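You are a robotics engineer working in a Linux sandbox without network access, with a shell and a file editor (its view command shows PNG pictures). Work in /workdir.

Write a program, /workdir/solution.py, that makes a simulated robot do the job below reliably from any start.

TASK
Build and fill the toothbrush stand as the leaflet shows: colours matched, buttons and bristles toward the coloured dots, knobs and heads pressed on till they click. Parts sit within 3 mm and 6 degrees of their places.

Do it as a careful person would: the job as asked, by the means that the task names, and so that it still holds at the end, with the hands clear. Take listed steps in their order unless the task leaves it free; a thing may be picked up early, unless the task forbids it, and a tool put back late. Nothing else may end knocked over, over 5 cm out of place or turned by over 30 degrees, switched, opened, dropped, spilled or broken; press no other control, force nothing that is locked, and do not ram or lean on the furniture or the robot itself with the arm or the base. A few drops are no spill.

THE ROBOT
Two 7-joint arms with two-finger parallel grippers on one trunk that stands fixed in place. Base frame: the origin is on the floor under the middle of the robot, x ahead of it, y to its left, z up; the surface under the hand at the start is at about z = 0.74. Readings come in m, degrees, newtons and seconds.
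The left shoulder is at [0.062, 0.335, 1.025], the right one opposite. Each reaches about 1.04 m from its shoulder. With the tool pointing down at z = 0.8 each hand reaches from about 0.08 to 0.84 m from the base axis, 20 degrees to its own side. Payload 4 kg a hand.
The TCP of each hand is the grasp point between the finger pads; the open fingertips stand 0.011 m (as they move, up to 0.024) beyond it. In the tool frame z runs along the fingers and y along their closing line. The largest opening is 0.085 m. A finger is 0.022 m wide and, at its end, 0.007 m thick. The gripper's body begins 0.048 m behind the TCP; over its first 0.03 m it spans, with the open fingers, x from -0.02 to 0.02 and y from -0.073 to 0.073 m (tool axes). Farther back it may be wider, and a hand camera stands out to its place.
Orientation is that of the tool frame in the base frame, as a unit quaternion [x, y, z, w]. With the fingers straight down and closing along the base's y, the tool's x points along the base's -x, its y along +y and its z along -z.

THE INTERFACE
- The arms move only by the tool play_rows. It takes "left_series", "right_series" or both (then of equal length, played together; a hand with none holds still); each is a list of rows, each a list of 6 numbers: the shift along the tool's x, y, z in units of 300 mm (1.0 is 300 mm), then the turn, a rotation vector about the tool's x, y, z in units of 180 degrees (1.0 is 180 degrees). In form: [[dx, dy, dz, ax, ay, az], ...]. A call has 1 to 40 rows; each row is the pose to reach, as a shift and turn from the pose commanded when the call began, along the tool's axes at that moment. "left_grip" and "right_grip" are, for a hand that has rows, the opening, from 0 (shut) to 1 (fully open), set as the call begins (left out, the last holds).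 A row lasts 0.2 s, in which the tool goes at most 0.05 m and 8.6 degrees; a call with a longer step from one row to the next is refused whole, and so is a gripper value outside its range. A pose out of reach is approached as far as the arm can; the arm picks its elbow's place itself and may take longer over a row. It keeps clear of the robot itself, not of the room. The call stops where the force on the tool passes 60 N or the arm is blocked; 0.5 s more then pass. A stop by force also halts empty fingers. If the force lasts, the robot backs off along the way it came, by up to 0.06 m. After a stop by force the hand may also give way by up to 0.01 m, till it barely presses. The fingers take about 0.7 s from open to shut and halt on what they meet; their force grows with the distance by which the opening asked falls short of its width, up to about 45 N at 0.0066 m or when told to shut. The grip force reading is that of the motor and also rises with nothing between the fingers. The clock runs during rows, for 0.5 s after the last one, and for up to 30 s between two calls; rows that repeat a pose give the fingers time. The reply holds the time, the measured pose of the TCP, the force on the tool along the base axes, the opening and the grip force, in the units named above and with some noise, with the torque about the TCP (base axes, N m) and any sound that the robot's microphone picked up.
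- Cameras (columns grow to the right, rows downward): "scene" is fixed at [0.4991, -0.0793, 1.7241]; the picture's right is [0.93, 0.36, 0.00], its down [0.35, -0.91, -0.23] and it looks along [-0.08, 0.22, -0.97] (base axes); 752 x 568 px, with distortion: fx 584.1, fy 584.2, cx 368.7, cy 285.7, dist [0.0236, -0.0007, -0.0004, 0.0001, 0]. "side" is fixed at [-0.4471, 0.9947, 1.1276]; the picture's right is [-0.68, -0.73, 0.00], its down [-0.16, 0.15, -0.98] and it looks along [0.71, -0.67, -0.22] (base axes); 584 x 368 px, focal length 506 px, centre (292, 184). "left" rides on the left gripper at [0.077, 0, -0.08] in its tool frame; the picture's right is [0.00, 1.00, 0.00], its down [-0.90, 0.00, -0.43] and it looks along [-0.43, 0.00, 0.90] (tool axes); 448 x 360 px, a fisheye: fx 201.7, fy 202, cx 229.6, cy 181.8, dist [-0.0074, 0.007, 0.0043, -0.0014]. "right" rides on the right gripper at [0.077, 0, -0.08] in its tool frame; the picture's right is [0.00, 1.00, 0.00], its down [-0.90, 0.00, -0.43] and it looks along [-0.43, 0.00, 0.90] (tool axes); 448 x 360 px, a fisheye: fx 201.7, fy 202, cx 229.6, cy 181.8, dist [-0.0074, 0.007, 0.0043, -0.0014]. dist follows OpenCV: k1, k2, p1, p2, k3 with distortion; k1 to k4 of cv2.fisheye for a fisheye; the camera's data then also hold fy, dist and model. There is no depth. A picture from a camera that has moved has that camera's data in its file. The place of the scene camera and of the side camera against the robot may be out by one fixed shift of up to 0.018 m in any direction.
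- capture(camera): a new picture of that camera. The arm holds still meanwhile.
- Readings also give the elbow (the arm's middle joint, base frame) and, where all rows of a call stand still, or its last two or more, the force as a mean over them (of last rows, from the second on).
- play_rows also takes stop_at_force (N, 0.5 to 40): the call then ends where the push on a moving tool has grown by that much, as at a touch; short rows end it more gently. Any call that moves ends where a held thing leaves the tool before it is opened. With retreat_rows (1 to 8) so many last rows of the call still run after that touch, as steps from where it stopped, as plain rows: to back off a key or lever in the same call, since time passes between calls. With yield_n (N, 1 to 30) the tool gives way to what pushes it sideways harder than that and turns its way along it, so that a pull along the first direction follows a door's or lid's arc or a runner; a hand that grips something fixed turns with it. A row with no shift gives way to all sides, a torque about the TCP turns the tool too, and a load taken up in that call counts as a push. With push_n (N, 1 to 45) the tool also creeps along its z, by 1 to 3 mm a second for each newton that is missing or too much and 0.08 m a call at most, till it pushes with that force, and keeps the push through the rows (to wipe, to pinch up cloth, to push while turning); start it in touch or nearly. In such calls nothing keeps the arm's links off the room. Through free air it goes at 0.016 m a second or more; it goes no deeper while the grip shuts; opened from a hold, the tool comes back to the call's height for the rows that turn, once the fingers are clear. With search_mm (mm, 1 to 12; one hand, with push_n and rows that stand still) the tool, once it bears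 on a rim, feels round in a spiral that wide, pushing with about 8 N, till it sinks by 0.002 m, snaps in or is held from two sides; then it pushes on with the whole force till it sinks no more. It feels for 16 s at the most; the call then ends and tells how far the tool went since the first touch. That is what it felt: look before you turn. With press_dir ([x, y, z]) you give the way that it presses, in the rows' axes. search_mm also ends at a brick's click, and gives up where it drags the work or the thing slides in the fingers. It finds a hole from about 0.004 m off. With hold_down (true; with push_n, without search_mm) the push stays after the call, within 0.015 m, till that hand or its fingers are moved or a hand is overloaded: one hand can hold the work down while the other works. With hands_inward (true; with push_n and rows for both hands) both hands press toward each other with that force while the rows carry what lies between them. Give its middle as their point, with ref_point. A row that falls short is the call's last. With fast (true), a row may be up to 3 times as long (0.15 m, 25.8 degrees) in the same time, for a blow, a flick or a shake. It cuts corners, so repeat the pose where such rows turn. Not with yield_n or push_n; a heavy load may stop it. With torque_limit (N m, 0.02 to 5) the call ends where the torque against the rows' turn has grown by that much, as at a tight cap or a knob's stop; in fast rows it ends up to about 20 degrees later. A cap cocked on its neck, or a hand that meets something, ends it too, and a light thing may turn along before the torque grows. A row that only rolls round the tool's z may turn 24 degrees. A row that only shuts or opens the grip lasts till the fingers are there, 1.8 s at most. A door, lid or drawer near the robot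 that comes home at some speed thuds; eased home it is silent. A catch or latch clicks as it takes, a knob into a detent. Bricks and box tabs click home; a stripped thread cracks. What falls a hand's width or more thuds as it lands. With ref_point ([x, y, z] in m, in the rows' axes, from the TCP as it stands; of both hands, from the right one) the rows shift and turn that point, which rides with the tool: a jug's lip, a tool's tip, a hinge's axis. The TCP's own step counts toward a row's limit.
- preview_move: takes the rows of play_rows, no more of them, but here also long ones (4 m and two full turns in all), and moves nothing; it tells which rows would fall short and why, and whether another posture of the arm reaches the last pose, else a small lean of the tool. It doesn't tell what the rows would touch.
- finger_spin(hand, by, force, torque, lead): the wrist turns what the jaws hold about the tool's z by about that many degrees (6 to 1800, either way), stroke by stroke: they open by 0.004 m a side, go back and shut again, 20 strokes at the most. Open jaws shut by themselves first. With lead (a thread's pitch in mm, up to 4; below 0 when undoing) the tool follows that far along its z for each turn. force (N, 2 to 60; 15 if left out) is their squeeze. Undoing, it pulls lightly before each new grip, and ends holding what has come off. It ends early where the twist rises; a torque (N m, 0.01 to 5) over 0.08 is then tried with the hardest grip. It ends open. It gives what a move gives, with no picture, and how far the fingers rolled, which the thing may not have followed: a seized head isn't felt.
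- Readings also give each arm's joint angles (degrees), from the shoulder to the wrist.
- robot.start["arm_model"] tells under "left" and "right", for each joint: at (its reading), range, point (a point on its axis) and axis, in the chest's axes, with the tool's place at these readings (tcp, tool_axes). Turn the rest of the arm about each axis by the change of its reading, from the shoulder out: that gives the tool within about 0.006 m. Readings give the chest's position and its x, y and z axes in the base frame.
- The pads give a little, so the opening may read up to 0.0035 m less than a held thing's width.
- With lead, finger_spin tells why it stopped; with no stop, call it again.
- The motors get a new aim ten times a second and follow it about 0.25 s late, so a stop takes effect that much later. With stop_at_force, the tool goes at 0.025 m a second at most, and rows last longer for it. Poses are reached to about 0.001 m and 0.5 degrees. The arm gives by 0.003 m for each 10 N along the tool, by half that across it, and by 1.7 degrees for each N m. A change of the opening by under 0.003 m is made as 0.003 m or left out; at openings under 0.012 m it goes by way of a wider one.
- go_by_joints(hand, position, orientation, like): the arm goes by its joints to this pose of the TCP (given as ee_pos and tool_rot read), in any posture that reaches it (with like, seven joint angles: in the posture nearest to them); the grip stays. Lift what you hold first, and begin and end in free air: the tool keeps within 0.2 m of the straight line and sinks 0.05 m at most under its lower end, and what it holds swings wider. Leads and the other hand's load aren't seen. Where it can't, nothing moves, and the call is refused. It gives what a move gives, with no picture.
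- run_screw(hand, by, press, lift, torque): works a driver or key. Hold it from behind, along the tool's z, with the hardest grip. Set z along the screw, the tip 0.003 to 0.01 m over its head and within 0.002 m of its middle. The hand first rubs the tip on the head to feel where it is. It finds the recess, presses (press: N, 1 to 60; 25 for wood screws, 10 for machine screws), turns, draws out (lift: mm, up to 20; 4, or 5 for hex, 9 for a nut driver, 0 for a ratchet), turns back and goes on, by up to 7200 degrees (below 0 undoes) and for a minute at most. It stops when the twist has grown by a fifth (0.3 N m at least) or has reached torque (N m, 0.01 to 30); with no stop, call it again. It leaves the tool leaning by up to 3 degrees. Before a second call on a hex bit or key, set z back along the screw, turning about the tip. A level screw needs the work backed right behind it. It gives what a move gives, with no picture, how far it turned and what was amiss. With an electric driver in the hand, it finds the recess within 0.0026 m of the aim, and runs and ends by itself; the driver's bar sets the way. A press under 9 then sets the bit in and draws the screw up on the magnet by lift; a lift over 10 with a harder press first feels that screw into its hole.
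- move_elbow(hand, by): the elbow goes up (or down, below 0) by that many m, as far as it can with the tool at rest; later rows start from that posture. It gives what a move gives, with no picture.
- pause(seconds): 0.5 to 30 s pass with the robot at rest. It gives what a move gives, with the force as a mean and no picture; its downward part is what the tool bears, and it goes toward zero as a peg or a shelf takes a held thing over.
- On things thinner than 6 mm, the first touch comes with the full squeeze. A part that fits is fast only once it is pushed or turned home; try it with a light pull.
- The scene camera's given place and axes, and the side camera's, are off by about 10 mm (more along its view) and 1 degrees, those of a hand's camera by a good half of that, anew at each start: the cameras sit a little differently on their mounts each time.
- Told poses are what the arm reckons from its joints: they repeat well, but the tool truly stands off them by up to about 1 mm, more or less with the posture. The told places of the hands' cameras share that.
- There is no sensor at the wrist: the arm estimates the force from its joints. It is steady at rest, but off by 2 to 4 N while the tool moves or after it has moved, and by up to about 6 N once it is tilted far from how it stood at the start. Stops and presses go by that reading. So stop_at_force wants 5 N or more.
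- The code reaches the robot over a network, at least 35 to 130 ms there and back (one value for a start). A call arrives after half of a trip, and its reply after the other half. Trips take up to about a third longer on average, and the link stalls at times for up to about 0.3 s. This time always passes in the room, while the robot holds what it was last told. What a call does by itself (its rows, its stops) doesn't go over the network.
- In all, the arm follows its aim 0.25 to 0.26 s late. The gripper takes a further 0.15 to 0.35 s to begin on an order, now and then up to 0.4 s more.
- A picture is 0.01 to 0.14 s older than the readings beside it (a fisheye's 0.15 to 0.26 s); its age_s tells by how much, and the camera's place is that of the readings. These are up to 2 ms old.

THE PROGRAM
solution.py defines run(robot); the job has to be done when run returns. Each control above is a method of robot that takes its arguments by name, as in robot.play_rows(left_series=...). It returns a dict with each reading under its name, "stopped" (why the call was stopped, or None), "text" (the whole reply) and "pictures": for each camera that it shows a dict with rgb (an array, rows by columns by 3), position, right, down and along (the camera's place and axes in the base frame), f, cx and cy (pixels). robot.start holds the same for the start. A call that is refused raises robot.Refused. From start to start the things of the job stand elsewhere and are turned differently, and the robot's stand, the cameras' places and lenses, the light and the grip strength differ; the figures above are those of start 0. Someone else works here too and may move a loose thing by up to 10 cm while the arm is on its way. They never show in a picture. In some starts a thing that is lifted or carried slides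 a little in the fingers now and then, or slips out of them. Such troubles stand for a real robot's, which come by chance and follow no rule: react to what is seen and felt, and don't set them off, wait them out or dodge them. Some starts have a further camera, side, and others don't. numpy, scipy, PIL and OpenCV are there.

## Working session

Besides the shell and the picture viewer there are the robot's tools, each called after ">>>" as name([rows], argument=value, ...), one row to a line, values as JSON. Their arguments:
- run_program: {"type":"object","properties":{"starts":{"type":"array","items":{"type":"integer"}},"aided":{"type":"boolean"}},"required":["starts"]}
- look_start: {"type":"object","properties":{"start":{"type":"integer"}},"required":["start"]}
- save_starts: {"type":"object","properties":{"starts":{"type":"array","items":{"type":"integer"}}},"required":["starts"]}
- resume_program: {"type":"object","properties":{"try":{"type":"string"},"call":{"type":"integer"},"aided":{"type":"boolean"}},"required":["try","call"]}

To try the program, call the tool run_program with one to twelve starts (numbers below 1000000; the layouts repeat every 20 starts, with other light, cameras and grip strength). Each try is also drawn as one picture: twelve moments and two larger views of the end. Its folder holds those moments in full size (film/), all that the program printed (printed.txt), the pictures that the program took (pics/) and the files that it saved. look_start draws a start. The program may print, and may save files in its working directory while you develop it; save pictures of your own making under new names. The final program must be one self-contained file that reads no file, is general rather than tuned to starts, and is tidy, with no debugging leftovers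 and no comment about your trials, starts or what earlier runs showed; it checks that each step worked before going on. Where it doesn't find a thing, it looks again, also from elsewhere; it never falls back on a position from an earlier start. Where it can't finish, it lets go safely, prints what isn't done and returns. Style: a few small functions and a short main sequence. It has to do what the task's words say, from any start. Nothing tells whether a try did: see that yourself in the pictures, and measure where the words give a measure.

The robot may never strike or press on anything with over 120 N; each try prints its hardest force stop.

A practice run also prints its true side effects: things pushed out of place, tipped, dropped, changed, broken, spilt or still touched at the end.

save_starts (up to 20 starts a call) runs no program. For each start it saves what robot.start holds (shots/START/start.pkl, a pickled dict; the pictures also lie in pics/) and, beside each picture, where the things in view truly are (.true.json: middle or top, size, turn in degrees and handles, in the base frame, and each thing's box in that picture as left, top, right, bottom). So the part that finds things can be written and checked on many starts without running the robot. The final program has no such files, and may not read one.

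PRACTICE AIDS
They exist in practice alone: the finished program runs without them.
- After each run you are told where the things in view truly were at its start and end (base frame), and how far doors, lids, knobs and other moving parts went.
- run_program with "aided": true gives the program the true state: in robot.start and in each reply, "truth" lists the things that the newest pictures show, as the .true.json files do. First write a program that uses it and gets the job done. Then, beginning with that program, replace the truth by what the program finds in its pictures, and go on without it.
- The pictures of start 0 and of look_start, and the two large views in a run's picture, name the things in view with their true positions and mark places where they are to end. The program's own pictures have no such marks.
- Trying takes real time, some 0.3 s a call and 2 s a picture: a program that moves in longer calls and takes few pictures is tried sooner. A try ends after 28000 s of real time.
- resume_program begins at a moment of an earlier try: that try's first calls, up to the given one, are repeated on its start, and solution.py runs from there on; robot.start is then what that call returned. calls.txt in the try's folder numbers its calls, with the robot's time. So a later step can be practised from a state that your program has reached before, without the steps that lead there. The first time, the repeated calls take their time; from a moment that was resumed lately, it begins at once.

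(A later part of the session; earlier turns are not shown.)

View /workdir/v/a.png

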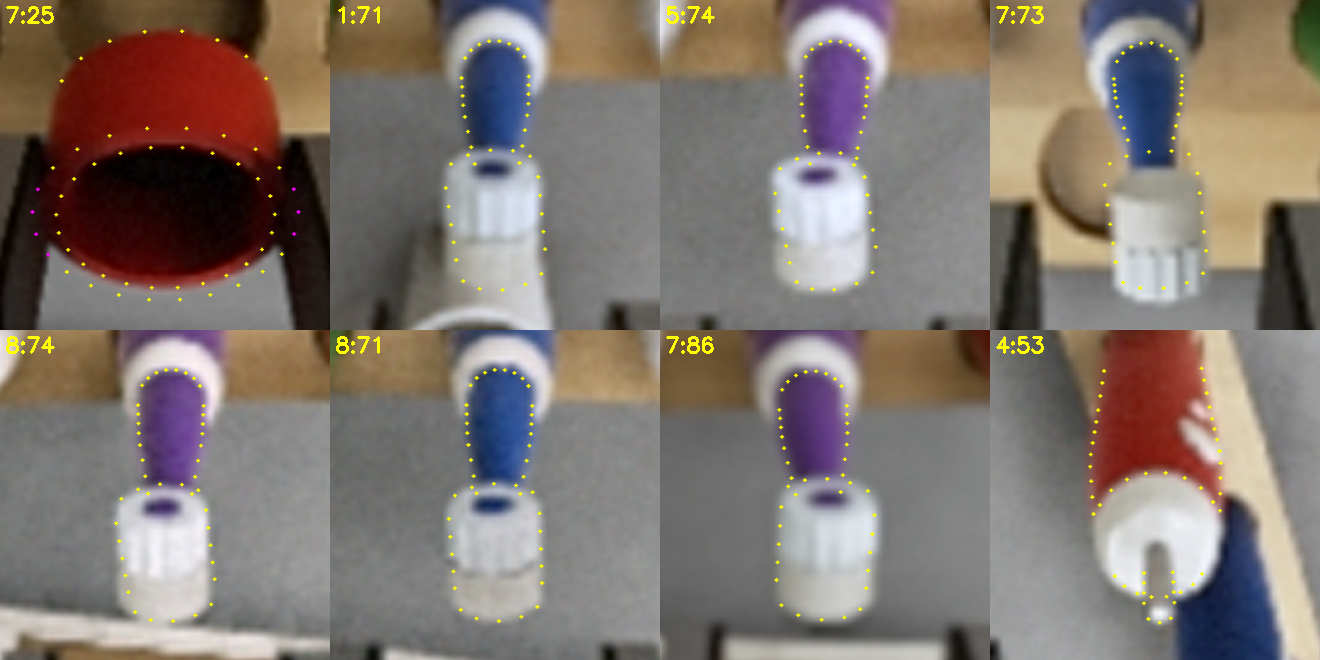

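```bash
cd /workdir && wc -l src/*.py && cat src/a_head.py src/b_view.py src/c_base.py
```

```text
   75 src/a_head.py
  236 src/b_view.py
   85 src/c_base.py
  144 src/d_parts.py
  158 src/e_arm.py
  155 src/f_bench.py
  184 src/g_job.py
 1037 total
"""Build and fill the toothbrush stand, guided by the two hand cameras."""
import itertools
from collections import namedtuple

import cv2
import numpy as np
from numpy.linalg import inv, norm
from scipy.optimize import least_squares
from scipy.spatial import cKDTree
from scipy.spatial.transform import Rotation

MM = 1e-3
TABLE = 0.74
UP = np.array([0.0, 0.0, 1.0])
COLOURS = ("red", "green", "blue", "purple")
# Middle and half width of each hue in degrees, and its least saturation.
HUES = {"red": (2, 20, 0.3), "wood": (36, 13, 0.2), "yellow": (52, 9, 0.45), "green": (118, 42, 0.2),
        "teal": (178, 25, 0.25), "blue": (222, 22, 0.25), "purple": (270, 28, 0.2)}


class Trouble(Exception):
    """A step did not work."""


# ------------------------------------------------------------------ geometry
# A pose is a 4 x 4 matrix. Angles are in degrees.

def wrap(angle, period=360):
    return (angle + period / 2) % period - period / 2


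def unit(v):
    return v / (norm(v, axis=-1, keepdims=True) + 1e-12)


def bearing(v):
    return np.degrees(np.arctan2(v[1], v[0]))


def rigid(position, rotation):
    pose = np.eye(4)
    pose[:3, :3], pose[:3, 3] = rotation.as_matrix(), position
    return pose


def upright(position=(0, 0, 0), yaw=0):
    return rigid(position, Rotation.from_euler("z", yaw, degrees=True))


def raised(pose, by):
    return upright(by * UP) @ pose


def nudged(pose, x, pivot):
    """The pose after a shift x[:3] and a turn x[3:] in the axes of the pivot."""
    return pivot @ rigid(x[:3], Rotation.from_rotvec(x[3:], degrees=True)) @ inv(pivot) @ pose


def apply(pose, points):
    return points @ pose[:3, :3].T + pose[:3, 3]


def spot_of(pose):
    return pose[:3, 3]


def yaw_of(pose):
    return bearing(pose[:3, 0])


def grid(middle, half, step):
    x, y = (np.linspace(-h, h, round(2 * h / step) + 1) for h in np.broadcast_to(half, 2))
    return np.stack(np.broadcast_arrays(x[:, None], y, 0.0), -1).reshape(-1, 3) + middle


# ------------------------------------------------------------------ pictures

class View:
    """A hand camera's picture, with the pose of the camera and of the fingers."""

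    def __init__(self, picture, mount, gains, hand, opening):
        self.rgb = picture["rgb"].astype(np.float32) * gains.astype(np.float32)
        axes = np.array([picture[k] for k in ("right", "down", "along")]).T
        self.told = rigid(picture["position"], Rotation.from_matrix(axes))
        self.focal = np.array([picture["f"], picture["fy"]], np.float32)
        self.centre = np.array([picture["cx"], picture["cy"]], np.float32)
        self.dist = np.array([*picture["dist"][::-1], 1], np.float32)
        self.hand, self.maps = hand, {}
        self.remount(mount)
        rows, columns = np.indices(self.rgb.shape[:2])
        self.free = (rows > 3) & (np.hypot(columns - picture["cx"], rows - picture["cy"]) < 1.04 * picture["f"])
        boxes = [itertools.product((x0, x1), side * np.linspace(y0, y1, 4), np.linspace(z0, z1, 4))
                 for side in (-1, 1) for x0, x1, y0, y1, z0, z1 in hand_boxes(opening)[:4]]
        self.free = self.free_of([apply(hand, np.array(list(box)) * MM) for box in boxes])

    def remount(self, mount):
        """Correct the camera's told pose by a shift and a turn in its own axes."""
        pose = nudged(self.told, mount, self.told)
        self.eye, self.axes = spot_of(pose), pose[:3, :3]

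    def project(self, points):
        q = (points - self.eye.astype(points.dtype)) @ self.axes.astype(points.dtype)
        off = np.hypot(q[..., 0], q[..., 1]) + 1e-9
        angle = np.arctan2(off, q[..., 2])
        return q[..., :2] * (angle * np.polyval(self.dist, angle * angle) / off)[..., None] * self.focal + self.centre

    def free_of(self, bodies):
        """The mask of the usable pixels that none of the bodies covers; each is given by points on it."""
        free = self.free.astype(np.uint8)
        for points in bodies:
            cv2.fillConvexPoly(free, cv2.convexHull(self.project(points).round().astype(np.int32)), 0)
        return free

    def shows(self, pixels, bodies=()):
        free = self.free_of(bodies) if bodies else self.free
        return sample(free, pixels.reshape(len(pixels), -1, 2), cv2.INTER_NEAREST).reshape(pixels.shape[:-1])

    def map(self, name):
        """How strongly each pixel has a colour; for "white" only differences count."""
        if name not in self.maps:
            smooth = cv2.GaussianBlur(self.rgb, (0, 0), 0.6) + 4
            hue, saturation, _ = cv2.split(cv2.cvtColor(smooth, cv2.COLOR_RGB2HSV))
            if name == "white":
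                self.maps[name] = 2.2 * np.log(np.maximum(smooth.min(2), 45)) - 3 * np.maximum(saturation, 0.12)
            else:
                middle, width, least = HUES[name]
                self.maps[name] = (np.clip(3 * (1 - abs(wrap(hue - middle)) / width), 0, 1)
                                   * np.clip(2 * saturation / least - 1, 0, 1))
        return self.maps[name]


def sample(image, pixels, how=cv2.INTER_LINEAR):
    return cv2.remap(image, pixels.astype(np.float32), None, how, borderMode=cv2.BORDER_REPLICATE)


def white_balance(picture):
    """Channel gains that make the table grey."""
    pixels = picture["rgb"][20:200, 100:350].reshape(-1, 3).astype(float)
    grey = np.median(pixels[(np.ptp(pixels, axis=1) < 0.25 * pixels.max(1)) & (pixels.max(1) > 40)], axis=0)
    return grey.mean() / grey


def hand_boxes(opening):
    """The bulk of one half of the hand as boxes (x0, x1, y0, y1, z0, z1), in mm in the tool's frame."""
    gap = opening / MM / 2
    tip = np.interp(gap, [10, 19, 27.5, 35, 42.5], [24, 23, 20.5, 16.5, 11])
    wide = min(gap + 38, 74)
    return np.array([[-11, 11, gap, gap + 9, -13, tip], [-11, 11, gap, gap + 20, -13, -2], [-14, 14, gap, wide, -50, -12],
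                     [-20, 20, 0, wide, -83, -48], [0, 101, 0, 25, -115, -78], [-56, 79, 0, 46, -330, -83]])


# Rough search. A probe is a colour, a point that has it and a point nearby that has not, in mm.

def contrast(view, probes, spots, yaw):
    """How well the probes fit at each spot, and what share of them the picture shows.

    Their x axis has the given yaw or, without one, points away from the camera.
    """
    ahead = unit((spots - view.eye) * [1, 1, 0]) if yaw is None else np.tile(upright(yaw=yaw)[:3, 0], (len(spots), 1))
    frames = np.stack([ahead, np.cross(UP, ahead), np.broadcast_to(UP, ahead.shape)], 1).astype(np.float32)
    score, seen = 0, 0
    for colour in sorted({probe[0] for probe in probes}):
        pairs = np.array([probe[1:] for probe in probes if probe[0] == colour], np.float32) * MM
        inner, outer = (view.project(spots.astype(np.float32)[:, None] + pairs[:, k] @ frames) for k in (0, 1))
        shown = view.shows(inner) & view.shows(outer)
        step = sample(view.map(colour), inner) - sample(view.map(colour), outer)
        score, seen = score + (np.clip(step, -0.5, 1) * shown).sum(1), seen + shown.sum(1)
    return score / len(probes), seen / len(probes)


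def rate(views, probes, spots, yaw=None):
    """The probes' mean fit at each spot, over the pictures that show it."""
    if not len(spots):
        return np.zeros(0)
    chunks = np.array_split(spots, len(spots) // 8000 + 1)
    score, seen = np.hstack([np.sum([contrast(v, probes, chunk, yaw) for v in views], 0) for chunk in chunks])
    return score / (np.maximum(seen, 0.8) + 0.1 * (len(views) - 1))


def peaks(spots, scores, count, apart):
    """The indices of the best spots, best first."""
    scores, found = scores.copy(), []
    for _ in range(count):
        found.append(scores.argmax())
        scores[norm(spots - spots[found[-1]], axis=1) < apart] = -1
    return found


def best_poses(views, probes, spots, yaws=(None,), count=1):
    """The upright poses at which the probes fit best, each with its score."""
    if not len(spots):
        return []
    scores = np.array([rate(views, probes, spots, yaw) for yaw in yaws])
    return [(upright(spots[k], yaws[scores[:, k].argmax()] or 0), scores[:, k].max())
            for k in peaks(spots, scores.max(0), count, 0.007)]


def disc_probes(colour, inner, outer, height, count=8):
    return [(colour, (inner * np.cos(a), inner * np.sin(a), height), (outer * np.cos(a), outer * np.sin(a), height))
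            for a in np.arange(count) * 2 * np.pi / count]


def rod_probes(colour, inner, outer, *heights):
    return [(colour, (0, side * inner, h), (0, side * outer, h)) for h in heights for side in (-1, 1)]


def end_probes(colour, inner, outer, height):
    """Probes across the far rim of a top or, with radii below zero, the near rim of a foot."""
    return [(colour, (x * inner, y * inner, height), (x * outer, y * outer, height))
            for x, y in ((0.8, -0.6), (1, 0), (0.8, 0.6))]


# Fine fit. An outline is an array of rows (point, tangent), in mm.

def ring(radius, height, middle=(0, 0), facing=0, span=360, count=24):
    a = np.radians(facing + span * ((np.arange(count) + 0.5) / count - 0.5))
    c, s = np.cos(a), np.sin(a)
    return np.column_stack([middle[0] + radius * c, middle[1] + radius * s, height + 0 * a, -s, c, 0 * a])


def arc(eye, radius, height, count=8):
    """The half of a ring toward the eye or, with a radius below zero, away from it."""
    return ring(radius, height, facing=bearing(eye), span=140, count=count)


def badge(x, height, radius, facing=0, span=360, count=10):
    """A ring that stands upright across the x axis."""
    return ring(radius, x, (0, height), facing, span, count)[:, [2, 0, 1, 5, 3, 4]]


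def line(start, end, count=8):
    start, end = np.array(start, float), np.array(end, float)
    share = np.linspace(0.12, 0.88, count)[:, None]
    return np.hstack([start + share * (end - start), np.tile(unit(end - start), (count, 1))])


def rectangle(half_x, half_y, height, count=6):
    corners = [(x * half_x, y * half_y, height) for x, y in ((1, 1), (-1, 1), (-1, -1), (1, -1))]
    return np.vstack([line(corners[k - 1], corners[k], count) for k in range(4)])


def flanks(eye, *profile):
    """The two sides of a round shaft with this profile of (radius, height) pairs, as seen from eye."""
    rows = []
    for low, high in zip(profile, profile[1:]):
        spread = np.degrees(np.arccos(min(1, low[0] / np.hypot(*eye[:2]))))
        for side in (upright(yaw=bearing(eye) + a) for a in (-spread, spread)):
            rows.append(line(*(apply(side, np.array([r, 0, h])) for r, h in (low, high)), 4))
    return np.vstack(rows)


def posed(outline, pose):
    return apply(pose, outline[:, :3] * MM), outline[:, 3:] @ pose[:3, :3].T


def find_edges(view, points, tangents, reach):
    """For each point the nearest strong edge across the tangent: its pixel, normal, weight and visibility."""
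    pixels = view.project(points)
    normals = unit(view.project(points + 1e-4 * tangents) - pixels) @ [[0, 1], [-1, 0]]
    steps = np.arange(-reach - 1, reach + 1.01, 0.25)
    profile = sample(view.rgb, pixels[:, None] + steps[:, None] * normals[:, None], cv2.INTER_CUBIC)
    slope = norm(profile[:, 6:] - profile[:, :-6], axis=2) / (profile.mean((1, 2))[:, None] + 40)
    before, here, after = slope[:, :-2], slope[:, 1:-1], slope[:, 2:]
    steps = steps[4:-4]
    merit = here * (here >= before) * (here >= after) * np.exp(-0.5 * (steps / reach) ** 2)
    best = np.arange(len(points)), merit.argmax(1)
    shift = steps[best[1]] + 0.125 * (before[best] - after[best]) / (before[best] - 2 * here[best] + after[best] - 1e-9)
    weights = np.clip(merit[best] / 0.15 - 0.3, 0, 1)
    return pixels + np.clip(shift, -reach, reach)[:, None] * normals, normals, weights, view.shows(pixels)


def fit_edges(views, model, guess, spread, reaches=(3, 2, 1.5)):
    """Move a model onto the pictures' edges. model(view, x) gives points and tangents.

    spread tells how far each parameter may be from its guess. Returns the parameters and the
    share of the visible outline that then lies on an edge.
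    """
    guess, spread = np.array(guess, float), np.array(spread, float)
    x = guess

    def misses(x):
        return np.concatenate([((v.project(model(v, x)[0]) - pixels) * normals).sum(1)
                               for v, (pixels, normals, _, _) in zip(views, found)])

    def residuals(x, scale):
        robust = scale * np.arctan(misses(x) * weights * shown / scale)
        return np.r_[robust, 0.4 * (x - guess) / spread]

    for reach in reaches:
        found = [find_edges(v, *model(v, x), reach) for v in views]
        weights, shown = (np.concatenate([f[k] for f in found]) for k in (2, 3))
        x = least_squares(residuals, x, x_scale=spread, max_nfev=8, args=(0.35 * reach,)).x
    return x, ((abs(misses(x)) < 0.9) * weights * shown).sum() / max(shown.sum(), 0.4 * len(shown))


def fit_pose(views, outline, guess, spread, pivot=None, reaches=(3, 2, 1.5)):
    """Fit the pose of outline(eye); spread is in mm and degrees, in the axes of the pivot."""
    pivot = guess if pivot is None else pivot
    lines = {view: outline(apply(inv(guess), view.eye) / MM) for view in views}
    x, support = fit_edges(views, lambda view, x: posed(lines[view], nudged(guess, x, pivot)), np.zeros(6),
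                           np.multiply(spread, [MM, MM, MM, 1, 1, 1]), reaches)
    return nudged(guess, x, pivot), support


def agreement(view, outline, pose):
    """How well an outline lies on a picture's edges as it is."""
    points, tangents = posed(outline, pose)
    pixels, _, weights, shown = find_edges(view, points, tangents, 2)
    return np.mean(weights * shown * np.exp(-0.5 * norm(pixels - view.project(points), axis=1) ** 2))


# ------------------------------------------------------------------ the base and the leaflet
# The base's frame, in mm: origin in the middle of its top, x toward the back, y along it.

BASE_HEIGHT = 0.018
STATIONS = (-78, -26, 26, 78)
POST_SITES = (128, -128)
FRONT_X, DOT_X, BACK_X = -30.6, 8, 36
FRONT_POCKETS = {"beaker": (85, 26.25), "timer": (-80, 15.9), "tube": (0, 15.1)}
BASE_MARKS = np.vstack([ring(5.6, 0.9, (DOT_X, y), count=16) for y in STATIONS]
                       + [ring(radius, 0, (FRONT_X, y)) for y, radius in FRONT_POCKETS.values()]
                       + [rectangle(66.5, 149, 0, 10) + [0.6, 0, 0, 0, 0, 0]]
                       + [ring(19.9, 0, (BACK_X, y)) for y in STATIONS])


def row_pose(dots):
    """A pose in the middle of a row of dots, with its y along them and toward the left."""
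    along = np.linalg.svd(dots - dots.mean(0))[2][0]
    return upright(dots.mean(0), wrap(bearing(along) - 90, 180))


def find_dots(view, middle, half, step):
    """The places of the four coloured dots as one picture shows them, or None."""
    def misfit(row):
        dots, score = spots[list(row)], scores[range(4), row].min()
        ideal = apply(row_pose(dots), np.outer(STATIONS, [0, MM, 0]))
        return norm(dots[np.argsort(dots[:, 1])] - ideal, axis=1).max() + 0.01 * max(0, 0.5 - score) + (score < 0.15)

    spots = grid([*middle[:2], TABLE + BASE_HEIGHT], half, step)
    wood = rate([view], disc_probes("wood", 9, 0, 0, 6), spots)
    spots, wood = spots[wood > 0.15], wood[wood > 0.15]
    if not len(spots):
        return None
    scores = np.minimum(wood, [rate([view], disc_probes(colour, 3, 9, 0), spots) for colour in COLOURS])
    row = min(itertools.product(*(peaks(spots, score, 3, 0.015) for score in scores)), key=misfit)
    return spots[list(row)] if misfit(row) < 0.009 else None


def base_from_dots(dots):
    """The base's pose and each colour's station, from the row of dots."""
    stations = {COLOURS[k]: y for k, y in zip(np.argsort(dots[:, 1]), STATIONS)}
    return row_pose(dots) @ upright([-DOT_X * MM, 0, 0]), stations


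def calibrate(views, base, stations):
    """Solve the camera's mount and the base's pose from several pictures of the bare base."""
    def model(view, x, outline):
        view.remount(x[:6])
        return posed(outline, upright(x[6:9], x[9]))

    def misses(x):
        return np.ravel([view.project(model(view, x, dots)[0]) - pixels for view, pixels in seen])

    dots = np.array([[DOT_X, stations[colour], 0, 0, 0, 0] for colour in COLOURS])
    seen = [(view, find_dots(view, spot_of(base), (0.07, 0.12), 0.001)) for view in views]
    seen = [(view, view.project(spots)) for view, spots in seen if spots is not None]
    if len(seen) < 4:
        raise Trouble("the dots are not seen from enough sides")
    guess = np.r_[np.zeros(6), spot_of(base), yaw_of(base)]
    spread = np.array([0.005] * 3 + [0.6] * 3 + [0.01, 0.01, 0.005, 2])
    x = least_squares(lambda x: np.r_[misses(x), (x - guess) / spread], guess, loss="soft_l1", x_scale=spread).x
    x, support = fit_edges([view for view, _ in seen], lambda view, x: model(view, x, BASE_MARKS), x, spread)
    if support < 0.5:
        raise Trouble("the base does not match its pictures")
    for view in views:
        view.remount(x[:6])
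    return x[:6], upright(x[6:9], x[9])


def on_leaflet(share, y):
    """The point of the leaning leaflet at that share of its height, in mm from the middle of its foot."""
    return 159 * share, y, 6 + 256 * share


def find_leaflet(views, base):
    """The pose of the leaflet's foot, or None where none stands behind the base."""
    probes = [("white", on_leaflet(0.05, y), (-16, y, 0)) for y in np.linspace(-190, 190, 6)]
    probes += [("white", on_leaflet(share, 198 * side), on_leaflet(share, 226 * side))
               for share in (0.1, 0.3, 0.5, 0.7) for side in (-1, 1)]
    spots = grid([*spot_of(base)[:2] + [0.27, 0], TABLE], (0.15, 0.35), 0.01)
    pose, score = best_poses(views, probes, spots, range(-40, 41, 4))[0]
    edges = np.vstack([line(on_leaflet(0, -210), on_leaflet(0, 210), 16)]
                      + [line(on_leaflet(0, y), on_leaflet(0.7, y)) for y in (-210, 210)])
    return fit_pose(views, lambda eye: edges, pose, (8, 8, 1, 1, 2, 3), reaches=(6, 3))[0] if score > 0.3 else None
```

```bash
cd /workdir && cat src/d_parts.py src/e_arm.py
```

```text
# ------------------------------------------------------------------ the parts
# Each in its own frame, in mm: origin in the middle of its foot, z up, its face toward -x.
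#
# steps: its bulk as (radius, height) pairs. rest, rack: the heights of its foot and of its rack at the start.
# pinch, depth: the pads take it at that height, so far beyond the TCP. width: between the pads.
# grips: the hand's yaws that suit it. period: the turn after which it is as good as before.
# seat: the height of its foot over the base's top. lead: how far above the seat it first meets the stand.
# slack: so near to its seat it is surely on its way in.

Kind = namedtuple("Kind", "steps rest rack pinch depth width grips period seat lead slack")
ANY = range(-180, 180, 15)
KINDS = {
    "cup": Kind([(19, 22)], 0, 0, 17.5, 19, 38, ANY, 15, -10, 10, 5),
    "post": Kind([(14, 82), (6, 104)], 4, 14, 67, 9, 22, (-180, -90, 0, 90), 90, -10, 10, 5),
    "rail": Kind([(147, 10)], 0, 0, 7, 19, 44, (-90, 90), 180, 72, 22, 5),
    "knob": Kind([(13, 21)], 0, 0, 13, 18, 26, ANY, 15, 82, 12, 7),
    "handle": Kind([(13, 118), (11, 133), (8, 141), (2, 158)], 4, 34, 106, 16, 26, range(-40, 41, 10), 360, -5.5, 88, 5),
    "head": Kind([(10, 75)], 9, 8, 68, 4, 13, (0, 180), 360, 134.5, 18, 11),
    "beaker": Kind([(28, 72)], 0, 0, 70, 8, 55, ANY, 15, -10, 10, 5),
    "timer": Kind([(15, 80)], 0, 0, 74, -4, 30, ANY, 15, -10, 10, 5),
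    "tube": Kind([(20, 110)], 0, 0, 105, -7, 40, (0, 180), 360, -10, 10, 5),
}


class Part:
    def __init__(self, name, colour=None):
        self.name, self.colour, self.kind = name, colour, KINDS[name]
        self.pose = self.site = None
        self.placed, self.loose = False, name in ("knob", "head")

    def __str__(self):
        return f"{self.colour} {self.name}" if self.colour else self.name

    def bulk(self, pose=None):
        """Points on its upper surface and round its foot."""
        pose = self.pose if pose is None else pose
        if self.name == "rail":
            return apply(pose, grid([0, 0, 10], (22, 145), 10) * MM)
        steps = [(self.kind.steps[0][0], 0), *self.kind.steps]
        return posed(np.vstack([ring(r * share, h, count=int(4 + r * share)) for r, h in steps for share in (0.4, 1)]), pose)[0]

    def probes(self):
        colour = self.colour
        return {
            "cup": rod_probes(colour, 14, 24, 3, 19) + end_probes(colour, 14, 24, 22) + end_probes(colour, -14, -24, 0),
            "post": rod_probes("wood", 5, 18, 62, 78) + rod_probes("wood", 0, 13, 100) + end_probes("wood", 0, 12, 102),
            "rail": ([("wood", (16 * side, y, 10), (30 * side, y, 10)) for y in (-135, -52, 52, 135) for side in (-1, 1)]
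                     + [("wood", (x, 139 * side, 10), (x, 153 * side, 10)) for x in (-12, 12) for side in (-1, 1)]
                     + [("wood", (0, y + 26 * np.sign(y), 10), (0, y, 10)) for y in STATIONS]),
            "knob": disc_probes("white", 8, 19, 18),
            "handle": (rod_probes(colour, 7, 18, 45, 65, 85, 105) + rod_probes("white", 5, 14, 137)
                       + [(colour, (-12, y, 124), (0, y, 140)) for y in (-3, 3)]),
            "head": rod_probes(colour, 1, 10, 5, 14, 24) + end_probes(colour, -2, -11, 0) + rod_probes("white", 2, 14, 70),
            "beaker": disc_probes("white", 26, 32, 72, 10) + disc_probes("white", 26, 20, 72, 10),
            "timer": disc_probes("yellow", 10, 21, 80) + end_probes("yellow", -10, -20, 2),
            "tube": (rod_probes("teal", 8, 19, 8, 30) + end_probes("teal", -9, -19, 1) + rod_probes("white", 0, 27, 70, 95)
                     + [("red", (-13, y, 18), (-9, y, 60)) for y in (-4, 4)]),
        }[self.name]

    def body(self, eye):
        """The outline that does not depend on the way it faces."""
        return np.vstack({
            "cup": lambda: [ring(19, 22), ring(15.6, 22), arc(eye, 18.3, 0)],
            "post": lambda: [ring(4.6, 104, count=12), flanks(eye, (6, 88), (6, 102))],
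            "rail": lambda: [ring(14, 10, (0, y), count=16) for y in STATIONS] + [rectangle(22, 145, 10, 10)],
            "knob": lambda: [arc(eye, 13, 0), arc(eye, -11.3, 19, 10), flanks(eye, (13.2, 0), (13.2, 15))],
            "handle": lambda: [flanks(eye, (12.4, 40), (12.5, 80), (12.75, 105), (10.6, 132)), arc(eye, 10.6, 132),
                               arc(eye, -8, 140), flanks(eye, (2.2, 145), (2.2, 157)), arc(eye, -2.2, 157.3, 3)],
            "head": lambda: [flanks(eye, (6.8, 2), (6, 20), (3.4, 45)), arc(eye, 6.8, 0)],
            "beaker": lambda: [ring(27.5, 72), ring(24.3, 72), arc(eye, 24.9, 0), flanks(eye, (24.9, 0), (27, 60))],
            "timer": lambda: [ring(14.8, 80), arc(eye, 14.8, 68), arc(eye, 14.8, 12.5), arc(eye, 14.8, 0)],
            "tube": lambda: [arc(eye, 13.6, 0, 14), flanks(eye, (13.6, 0), (13.6, 16))],
        }[self.name]())

    def marks(self, eye):
        """The outline that tells the way it faces, as far as it is seen from eye."""
        far = -np.sign(eye[0])
        rows = [np.empty((0, 6))]
        if self.name == "post":
            rows += [rectangle(10.5, 10.5, 82, 4)]
            for side in (upright(yaw=yaw) for yaw in range(0, 360, 90)):
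                if apply(inv(side), eye)[0] > 14:
                    corners = apply(side, np.array([(10.5, y, h) for y, h in ((10.5, 82), (10.5, 10), (-10.5, 10), (-10.5, 82))]))
                    rows += [line(a, b, 5) for a, b in zip(corners, corners[1:])]
        if self.name == "handle" and abs(wrap(bearing(eye) - 180)) < 65:
            rows += [badge(-12.4, 113.5, 5.2, count=12)]
        if self.name == "head":
            rows += [badge(-11.3, 66.3, 6.5, 90 * -far, 150, 5), badge(4.3, 66.3, 6.5, 90 * far, 150, 5)]
            lean = unit(eye[1:] - [0, 66.3]) @ [[0, 6.5], [-6.5, 0]]
            rows += [line((-11.3, y, 66.3 + z), (4.3, y, 66.3 + z), 5) for y, z in (lean, -lean)]
        if self.name == "tube":
            rows += [line((1.6 * far, -20, 111.5), (1.6 * far, 20, 111.5), 12)]
            rows += [line((0, 20.3 * side, 104), (0, 18.5 * side, 78), 4) for side in (-1, 1)]
        return np.vstack(rows)

    def outline(self, eye):
        return np.vstack([self.body(eye), self.marks(eye)])


def face(views, part, pose):
    """The pose turned to where the part's marks best fit the pictures."""
    def merit(turned):
        outlines = [(view, part.marks(apply(inv(turned), view.eye) / MM)) for view in views]
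        if part.name == "handle":
            return sum(contrast(view, button, spot_of(turned)[None], yaw_of(turned))[0][0] for view, seen in outlines if len(seen))
        return sum(agreement(view, outline, turned) for view, outline in outlines)

    button = [(part.colour, (-10, 8 * side, 113), (-13, 3 * side, h)) for side in (-1, 1) for h in (112, 116)]
    button += [(part.colour, (-13, y, 105), (-13, y, 112)) for y in (-2, 2)]
    pose = max((pose @ upright(yaw=yaw) for yaw in range(0, part.kind.period, 4)), key=merit)
    if part.name == "tube":
        view = max(views, key=lambda v: abs(unit(apply(inv(pose), v.eye))[0]) / norm(v.eye - spot_of(pose)))
        if (apply(inv(pose), view.eye)[0] < 0) != shows_label(view, pose):
            pose = pose @ upright(yaw=180)
    return pose


def shows_label(view, pose):
    """Whether the side of the tube that is toward the camera bears print."""
    side = np.sign(apply(inv(pose), view.eye)[0])
    patch = np.array([[(side * (110 - h) / 6, y, h) for y in range(-9, 10)] for h in range(64, 92, 2)]) * MM
    light = sample(view.rgb[..., 0], view.project(apply(pose, patch))).mean(1)
    return np.ptp(light - np.linspace(light[0], light[-1], len(light))) > 0.12 * light.max()


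def locate(views, part, spots, believed=None):
    """The part's pose at the best of these spots, or None where the pictures do not show it there."""
    probes, yaws = part.probes(), (None,)
    if part.name == "rail":
        spots, yaws = spots[rate(views, disc_probes("wood", 6, 45, 10), spots) > 0.15], range(-90, 90, 3)
    guesses = best_poses(views, probes, spots, yaws, 4)
    guesses = [pose for pose, score in guesses if score > max(0.27, 0.7 * guesses[0][1])]
    found = []
    for pose in guesses + ([] if believed is None else [believed]):
        scores = [contrast(view, probes, spot_of(pose)[None], yaw_of(pose) if part.name == "rail" else None)[0][0] for view in views]
        best = [views[k] for k in np.argsort(scores)[-3:]]
        pose, support = fit_pose(best, part.body, pose, (3, 3, 0.1, 0.05, 0.05, 3 if part.name == "rail" else 0.01))
        if part.name in ("post", "handle", "head", "tube"):
            pose, support = fit_pose(best, part.outline, face(best, part, pose), (2, 2, 0.1, 0.05, 0.05, 5))
        if support > 0.4 and max(scores) > 0.15:
            found.append((support + 0.5 * np.mean(np.sort(scores)[-3:]), pose))
    return max(found, key=lambda f: f[0])[1] if found else None


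# ------------------------------------------------------------------ the arms
# An aim is the TCP's place and its yaw, lean and roll from pointing straight down.

DOWN = Rotation.from_quat([0, 1, 0, 0])
PARK_JOINTS = [-12.5, 2, 0, 94.5, 0, 83.5, 122.5]
JOINT_GIVE = np.array([1.13e-3, 1.13e-3, 1.13e-3, 1.7e-3, 0, 0, 0])  # rad for each N m
LOOSE_TOP, HIGH = TABLE + 0.115, TABLE + 0.32


def hand_pose(aim):
    return rigid(aim[:3], Rotation.from_euler("ZYX", aim[3:], degrees=True) * DOWN)


def wrist_of(hand):
    return spot_of(hand) - 0.309 * hand[:3, 2]


def headroom(spots, tops, hang, reach=0.1):
    """For each spot the TCP's height at which the hand, and what hangs from it, clear everything."""
    away = np.maximum(norm(spots[:, None, :2] - tops[:, :2], axis=2) - reach, 0)
    return np.maximum((tops[:, 2] - 2 * away).max(1), LOOSE_TOP) + 0.015 + hang


def clearance(hand, opening, points):
    """The least distance between the hand's bulk and the points."""
    x0, x1, _, y1, z0, z1 = hand_boxes(opening).T
    x, y, z = apply(inv(hand), points).T[..., None] / MM
    outside = np.maximum([np.maximum(x0 - x, x - x1), abs(y) - y1, np.maximum(z0 - z, z - z1)], 0)
    return norm(outside, axis=0).min(initial=100) * MM


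class Arm:
    def __init__(self, robot, side):
        self.robot, self.side, self.sign = robot, side, 1 if side == "left" else -1
        self.shoulder = np.array([0.06, 0.33 * self.sign, 1.025])
        self.home = np.array([0.38, 0.4 * self.sign, 1.1, 70 * self.sign, 0, 0])
        self.reply, self.aim, self.calls = robot.start, self.home, 0
        self.aim = self.aim_for(self.pose())
        self.mount, self.gains, self.clicked = np.zeros(6), None, False

    def reading(self, name):
        return self.reply[f"{self.side}_{name}"]

    def pose(self):
        return rigid(self.reading("ee_pos"), Rotation.from_quat(self.reading("tool_rot")))

    def holds(self):
        return self.reading("width") > 0.006 and self.reading("grasp_force") > 4

    def aim_for(self, hand):
        """The aim for a pose, with the yaw that lies within the wrist's range."""
        angles = (Rotation.from_matrix(hand[:3, :3]) * DOWN).as_euler("ZYX", degrees=True)
        middle = 0.9 * (bearing(wrist_of(hand) - self.shoulder) + 180 * self.sign) + 0.1 * self.aim[3]
        return np.r_[spot_of(hand), middle + wrap(angles[0] - middle), angles[1:]]

    def error(self):
        error = self.aim_for(self.pose()) - self.aim
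        return np.r_[error[:3], wrap(error[3:])]

    def play(self, waypoints, opening=None, **options):
        """Go through the waypoints. Rows count from the commanded pose, so its estimate is kept up to date."""
        aims = []
        for a, b in zip([self.aim, *waypoints], waypoints):
            count = int(max(norm(b[:3] - a[:3]) / 0.04, norm(b[3:] - a[3:]) / 7.5)) + 1
            aims += list(np.linspace(a, b, count + 1)[1:])
        if opening is not None:
            options[f"{self.side}_grip"] = min(1.0, opening / 0.085)
        for chunk in np.array_split(aims, len(aims) // 22 + 1):
            steps = [inv(hand_pose(self.aim)) @ hand_pose(aim) for aim in chunk]
            rows = [[*spot_of(step) / 0.3, *Rotation.from_matrix(step[:3, :3]).as_rotvec() / np.pi] for step in steps]
            self.reply, self.aim = self.robot.play_rows(**{f"{self.side}_series": rows}, **options), chunk[-1]
            self.clicked |= "snap" in self.reply["text"]
            if self.reply["stopped"]:
                self.aim, self.calls = self.aim + self.error(), 1
                return
            if not options and "out of reach" not in self.reply["text"]:
                self.calls += 1
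                self.aim = self.aim + max(0.15, 1 / self.calls) * self.error()

    def go(self, *waypoints):
        """Move through free air."""
        self.play(waypoints)
        if self.reply["stopped"] or norm(self.error()[:3]) > 0.02:
            raise Trouble(f"the {self.side} hand did not arrive: {self.reply['stopped'] or 'out of reach'}")

    def travel(self, hand, tops, hang=0.026, reach=0.1):
        """Go up, over everything on the way, and down to the pose."""
        start, end = self.aim, self.aim_for(hand)
        path = np.linspace(start, end, int(norm(end[:2] - start[:2]) / 0.035) + 2)
        heights = np.maximum(headroom(path, tops, hang, reach), path[:, 2])
        path[:, 2] = np.minimum(np.maximum.accumulate(heights), np.maximum.accumulate(heights[::-1])[::-1])
        self.go(*path, end)

    def rise(self, height):
        self.play([np.r_[self.aim[:2], max(self.aim[2], height), self.aim[3:]]])

    def feel(self, hand, step=0.005):
        """Go slowly toward the pose until something is touched; returns by how much the hand stays above it."""
        end = self.aim_for(hand)
        self.play(np.linspace(self.aim, end, int(norm(end[:3] - self.aim[:3]) / step) + 2)[1:], stop_at_force=7)
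        return self.pose()[2, 3] - hand[2, 3]

    def grip(self, opening):
        self.play([self.aim], opening)

    def give(self):
        """How the TCP shifts and turns for each newton that pushes it up."""
        model = self.robot.start["arm_model"][self.side]
        frame, axes, points = np.eye(4), [], []
        for axis, point, angle in zip(model["axis"], model["point"], np.subtract(self.reading("joint angles"), model["at"])):
            axes.append(frame[:3, :3] @ axis)
            points.append(apply(frame, np.array(point)))
            frame = frame @ nudged(np.eye(4), np.r_[0, 0, 0, np.multiply(axis, angle)], upright(point))
        jacobian = np.hstack([np.cross(axes, apply(frame, np.array(model["tcp"])) - points), axes]).T
        give = (jacobian * JOINT_GIVE) @ jacobian[2] + [0, 0, 0.3e-3, 0, 0, 0]
        return np.r_[give[:3], np.degrees(give[3:])]

    def press(self, most):
        """Press straight down, harder and harder, until something clicks. The aim leans against the arm's give."""
        start, give = self.pose(), self.give()
        for force in [*range(10, most + 1, 5), 0]:
            if force == 0 or not self.clicked:
                hand = raised(start, self.pose()[2, 3] - start[2, 3])
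                self.play([self.aim_for(nudged(hand, -give * force, upright(spot_of(hand))))], stop_at_force=40)

    def park(self):
        """Rise, go to the arm's own side and straighten its posture."""
        self.rise(HIGH)
        orientation = Rotation.from_matrix(hand_pose(self.home)[:3, :3]).as_quat()
        self.reply = self.robot.go_by_joints(hand=self.side, position=list(self.home[:3]),
                                             orientation=list(orientation), like=PARK_JOINTS)
        self.aim, self.calls = self.home, 3

    def look(self):
        self.reply = self.robot.pause(seconds=0.5)
        picture = self.robot.capture(camera=self.side)["pictures"][self.side]
        if self.gains is None:
            self.gains = white_balance(picture)
        return View(picture, self.mount, self.gains, self.pose(), self.reading("width"))

    def look_from(self, x, y, z, yaw=0, lean=0):
        """Take a picture from there; the yaw counts toward the arm's own side and grows if the wrist needs it."""
        least = self.sign * bearing([x, y] - self.shoulder[:2]) + 20
        self.play([np.array([x, y, z, self.sign * max(yaw, least), lean, 0])])
        return self.look()

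    def strain(self, hand, opening, points, height):
        """How awkward a pose and the rise from it to that height are; infinite where they cannot be done."""
        wrist = wrist_of(hand) - self.shoulder
        spans = norm([wrist, wrist + (height - hand[2, 3]) * UP], axis=1)
        room = min(spans.min() - 0.25, 0.728 - spans.max(), self.sign * hand[1, 3] + 0.24)
        gap = clearance(hand, opening, points) if room > 0 else 0
        if gap < 0.001:
            return np.inf
        twist = abs(wrap(yaw_of(hand) + 180 - bearing(wrist)))
        return 0.02 / min(room + 0.003, 0.08) + 0.02 / min(gap, 0.02) + max(0, 20 - twist) / 5
```

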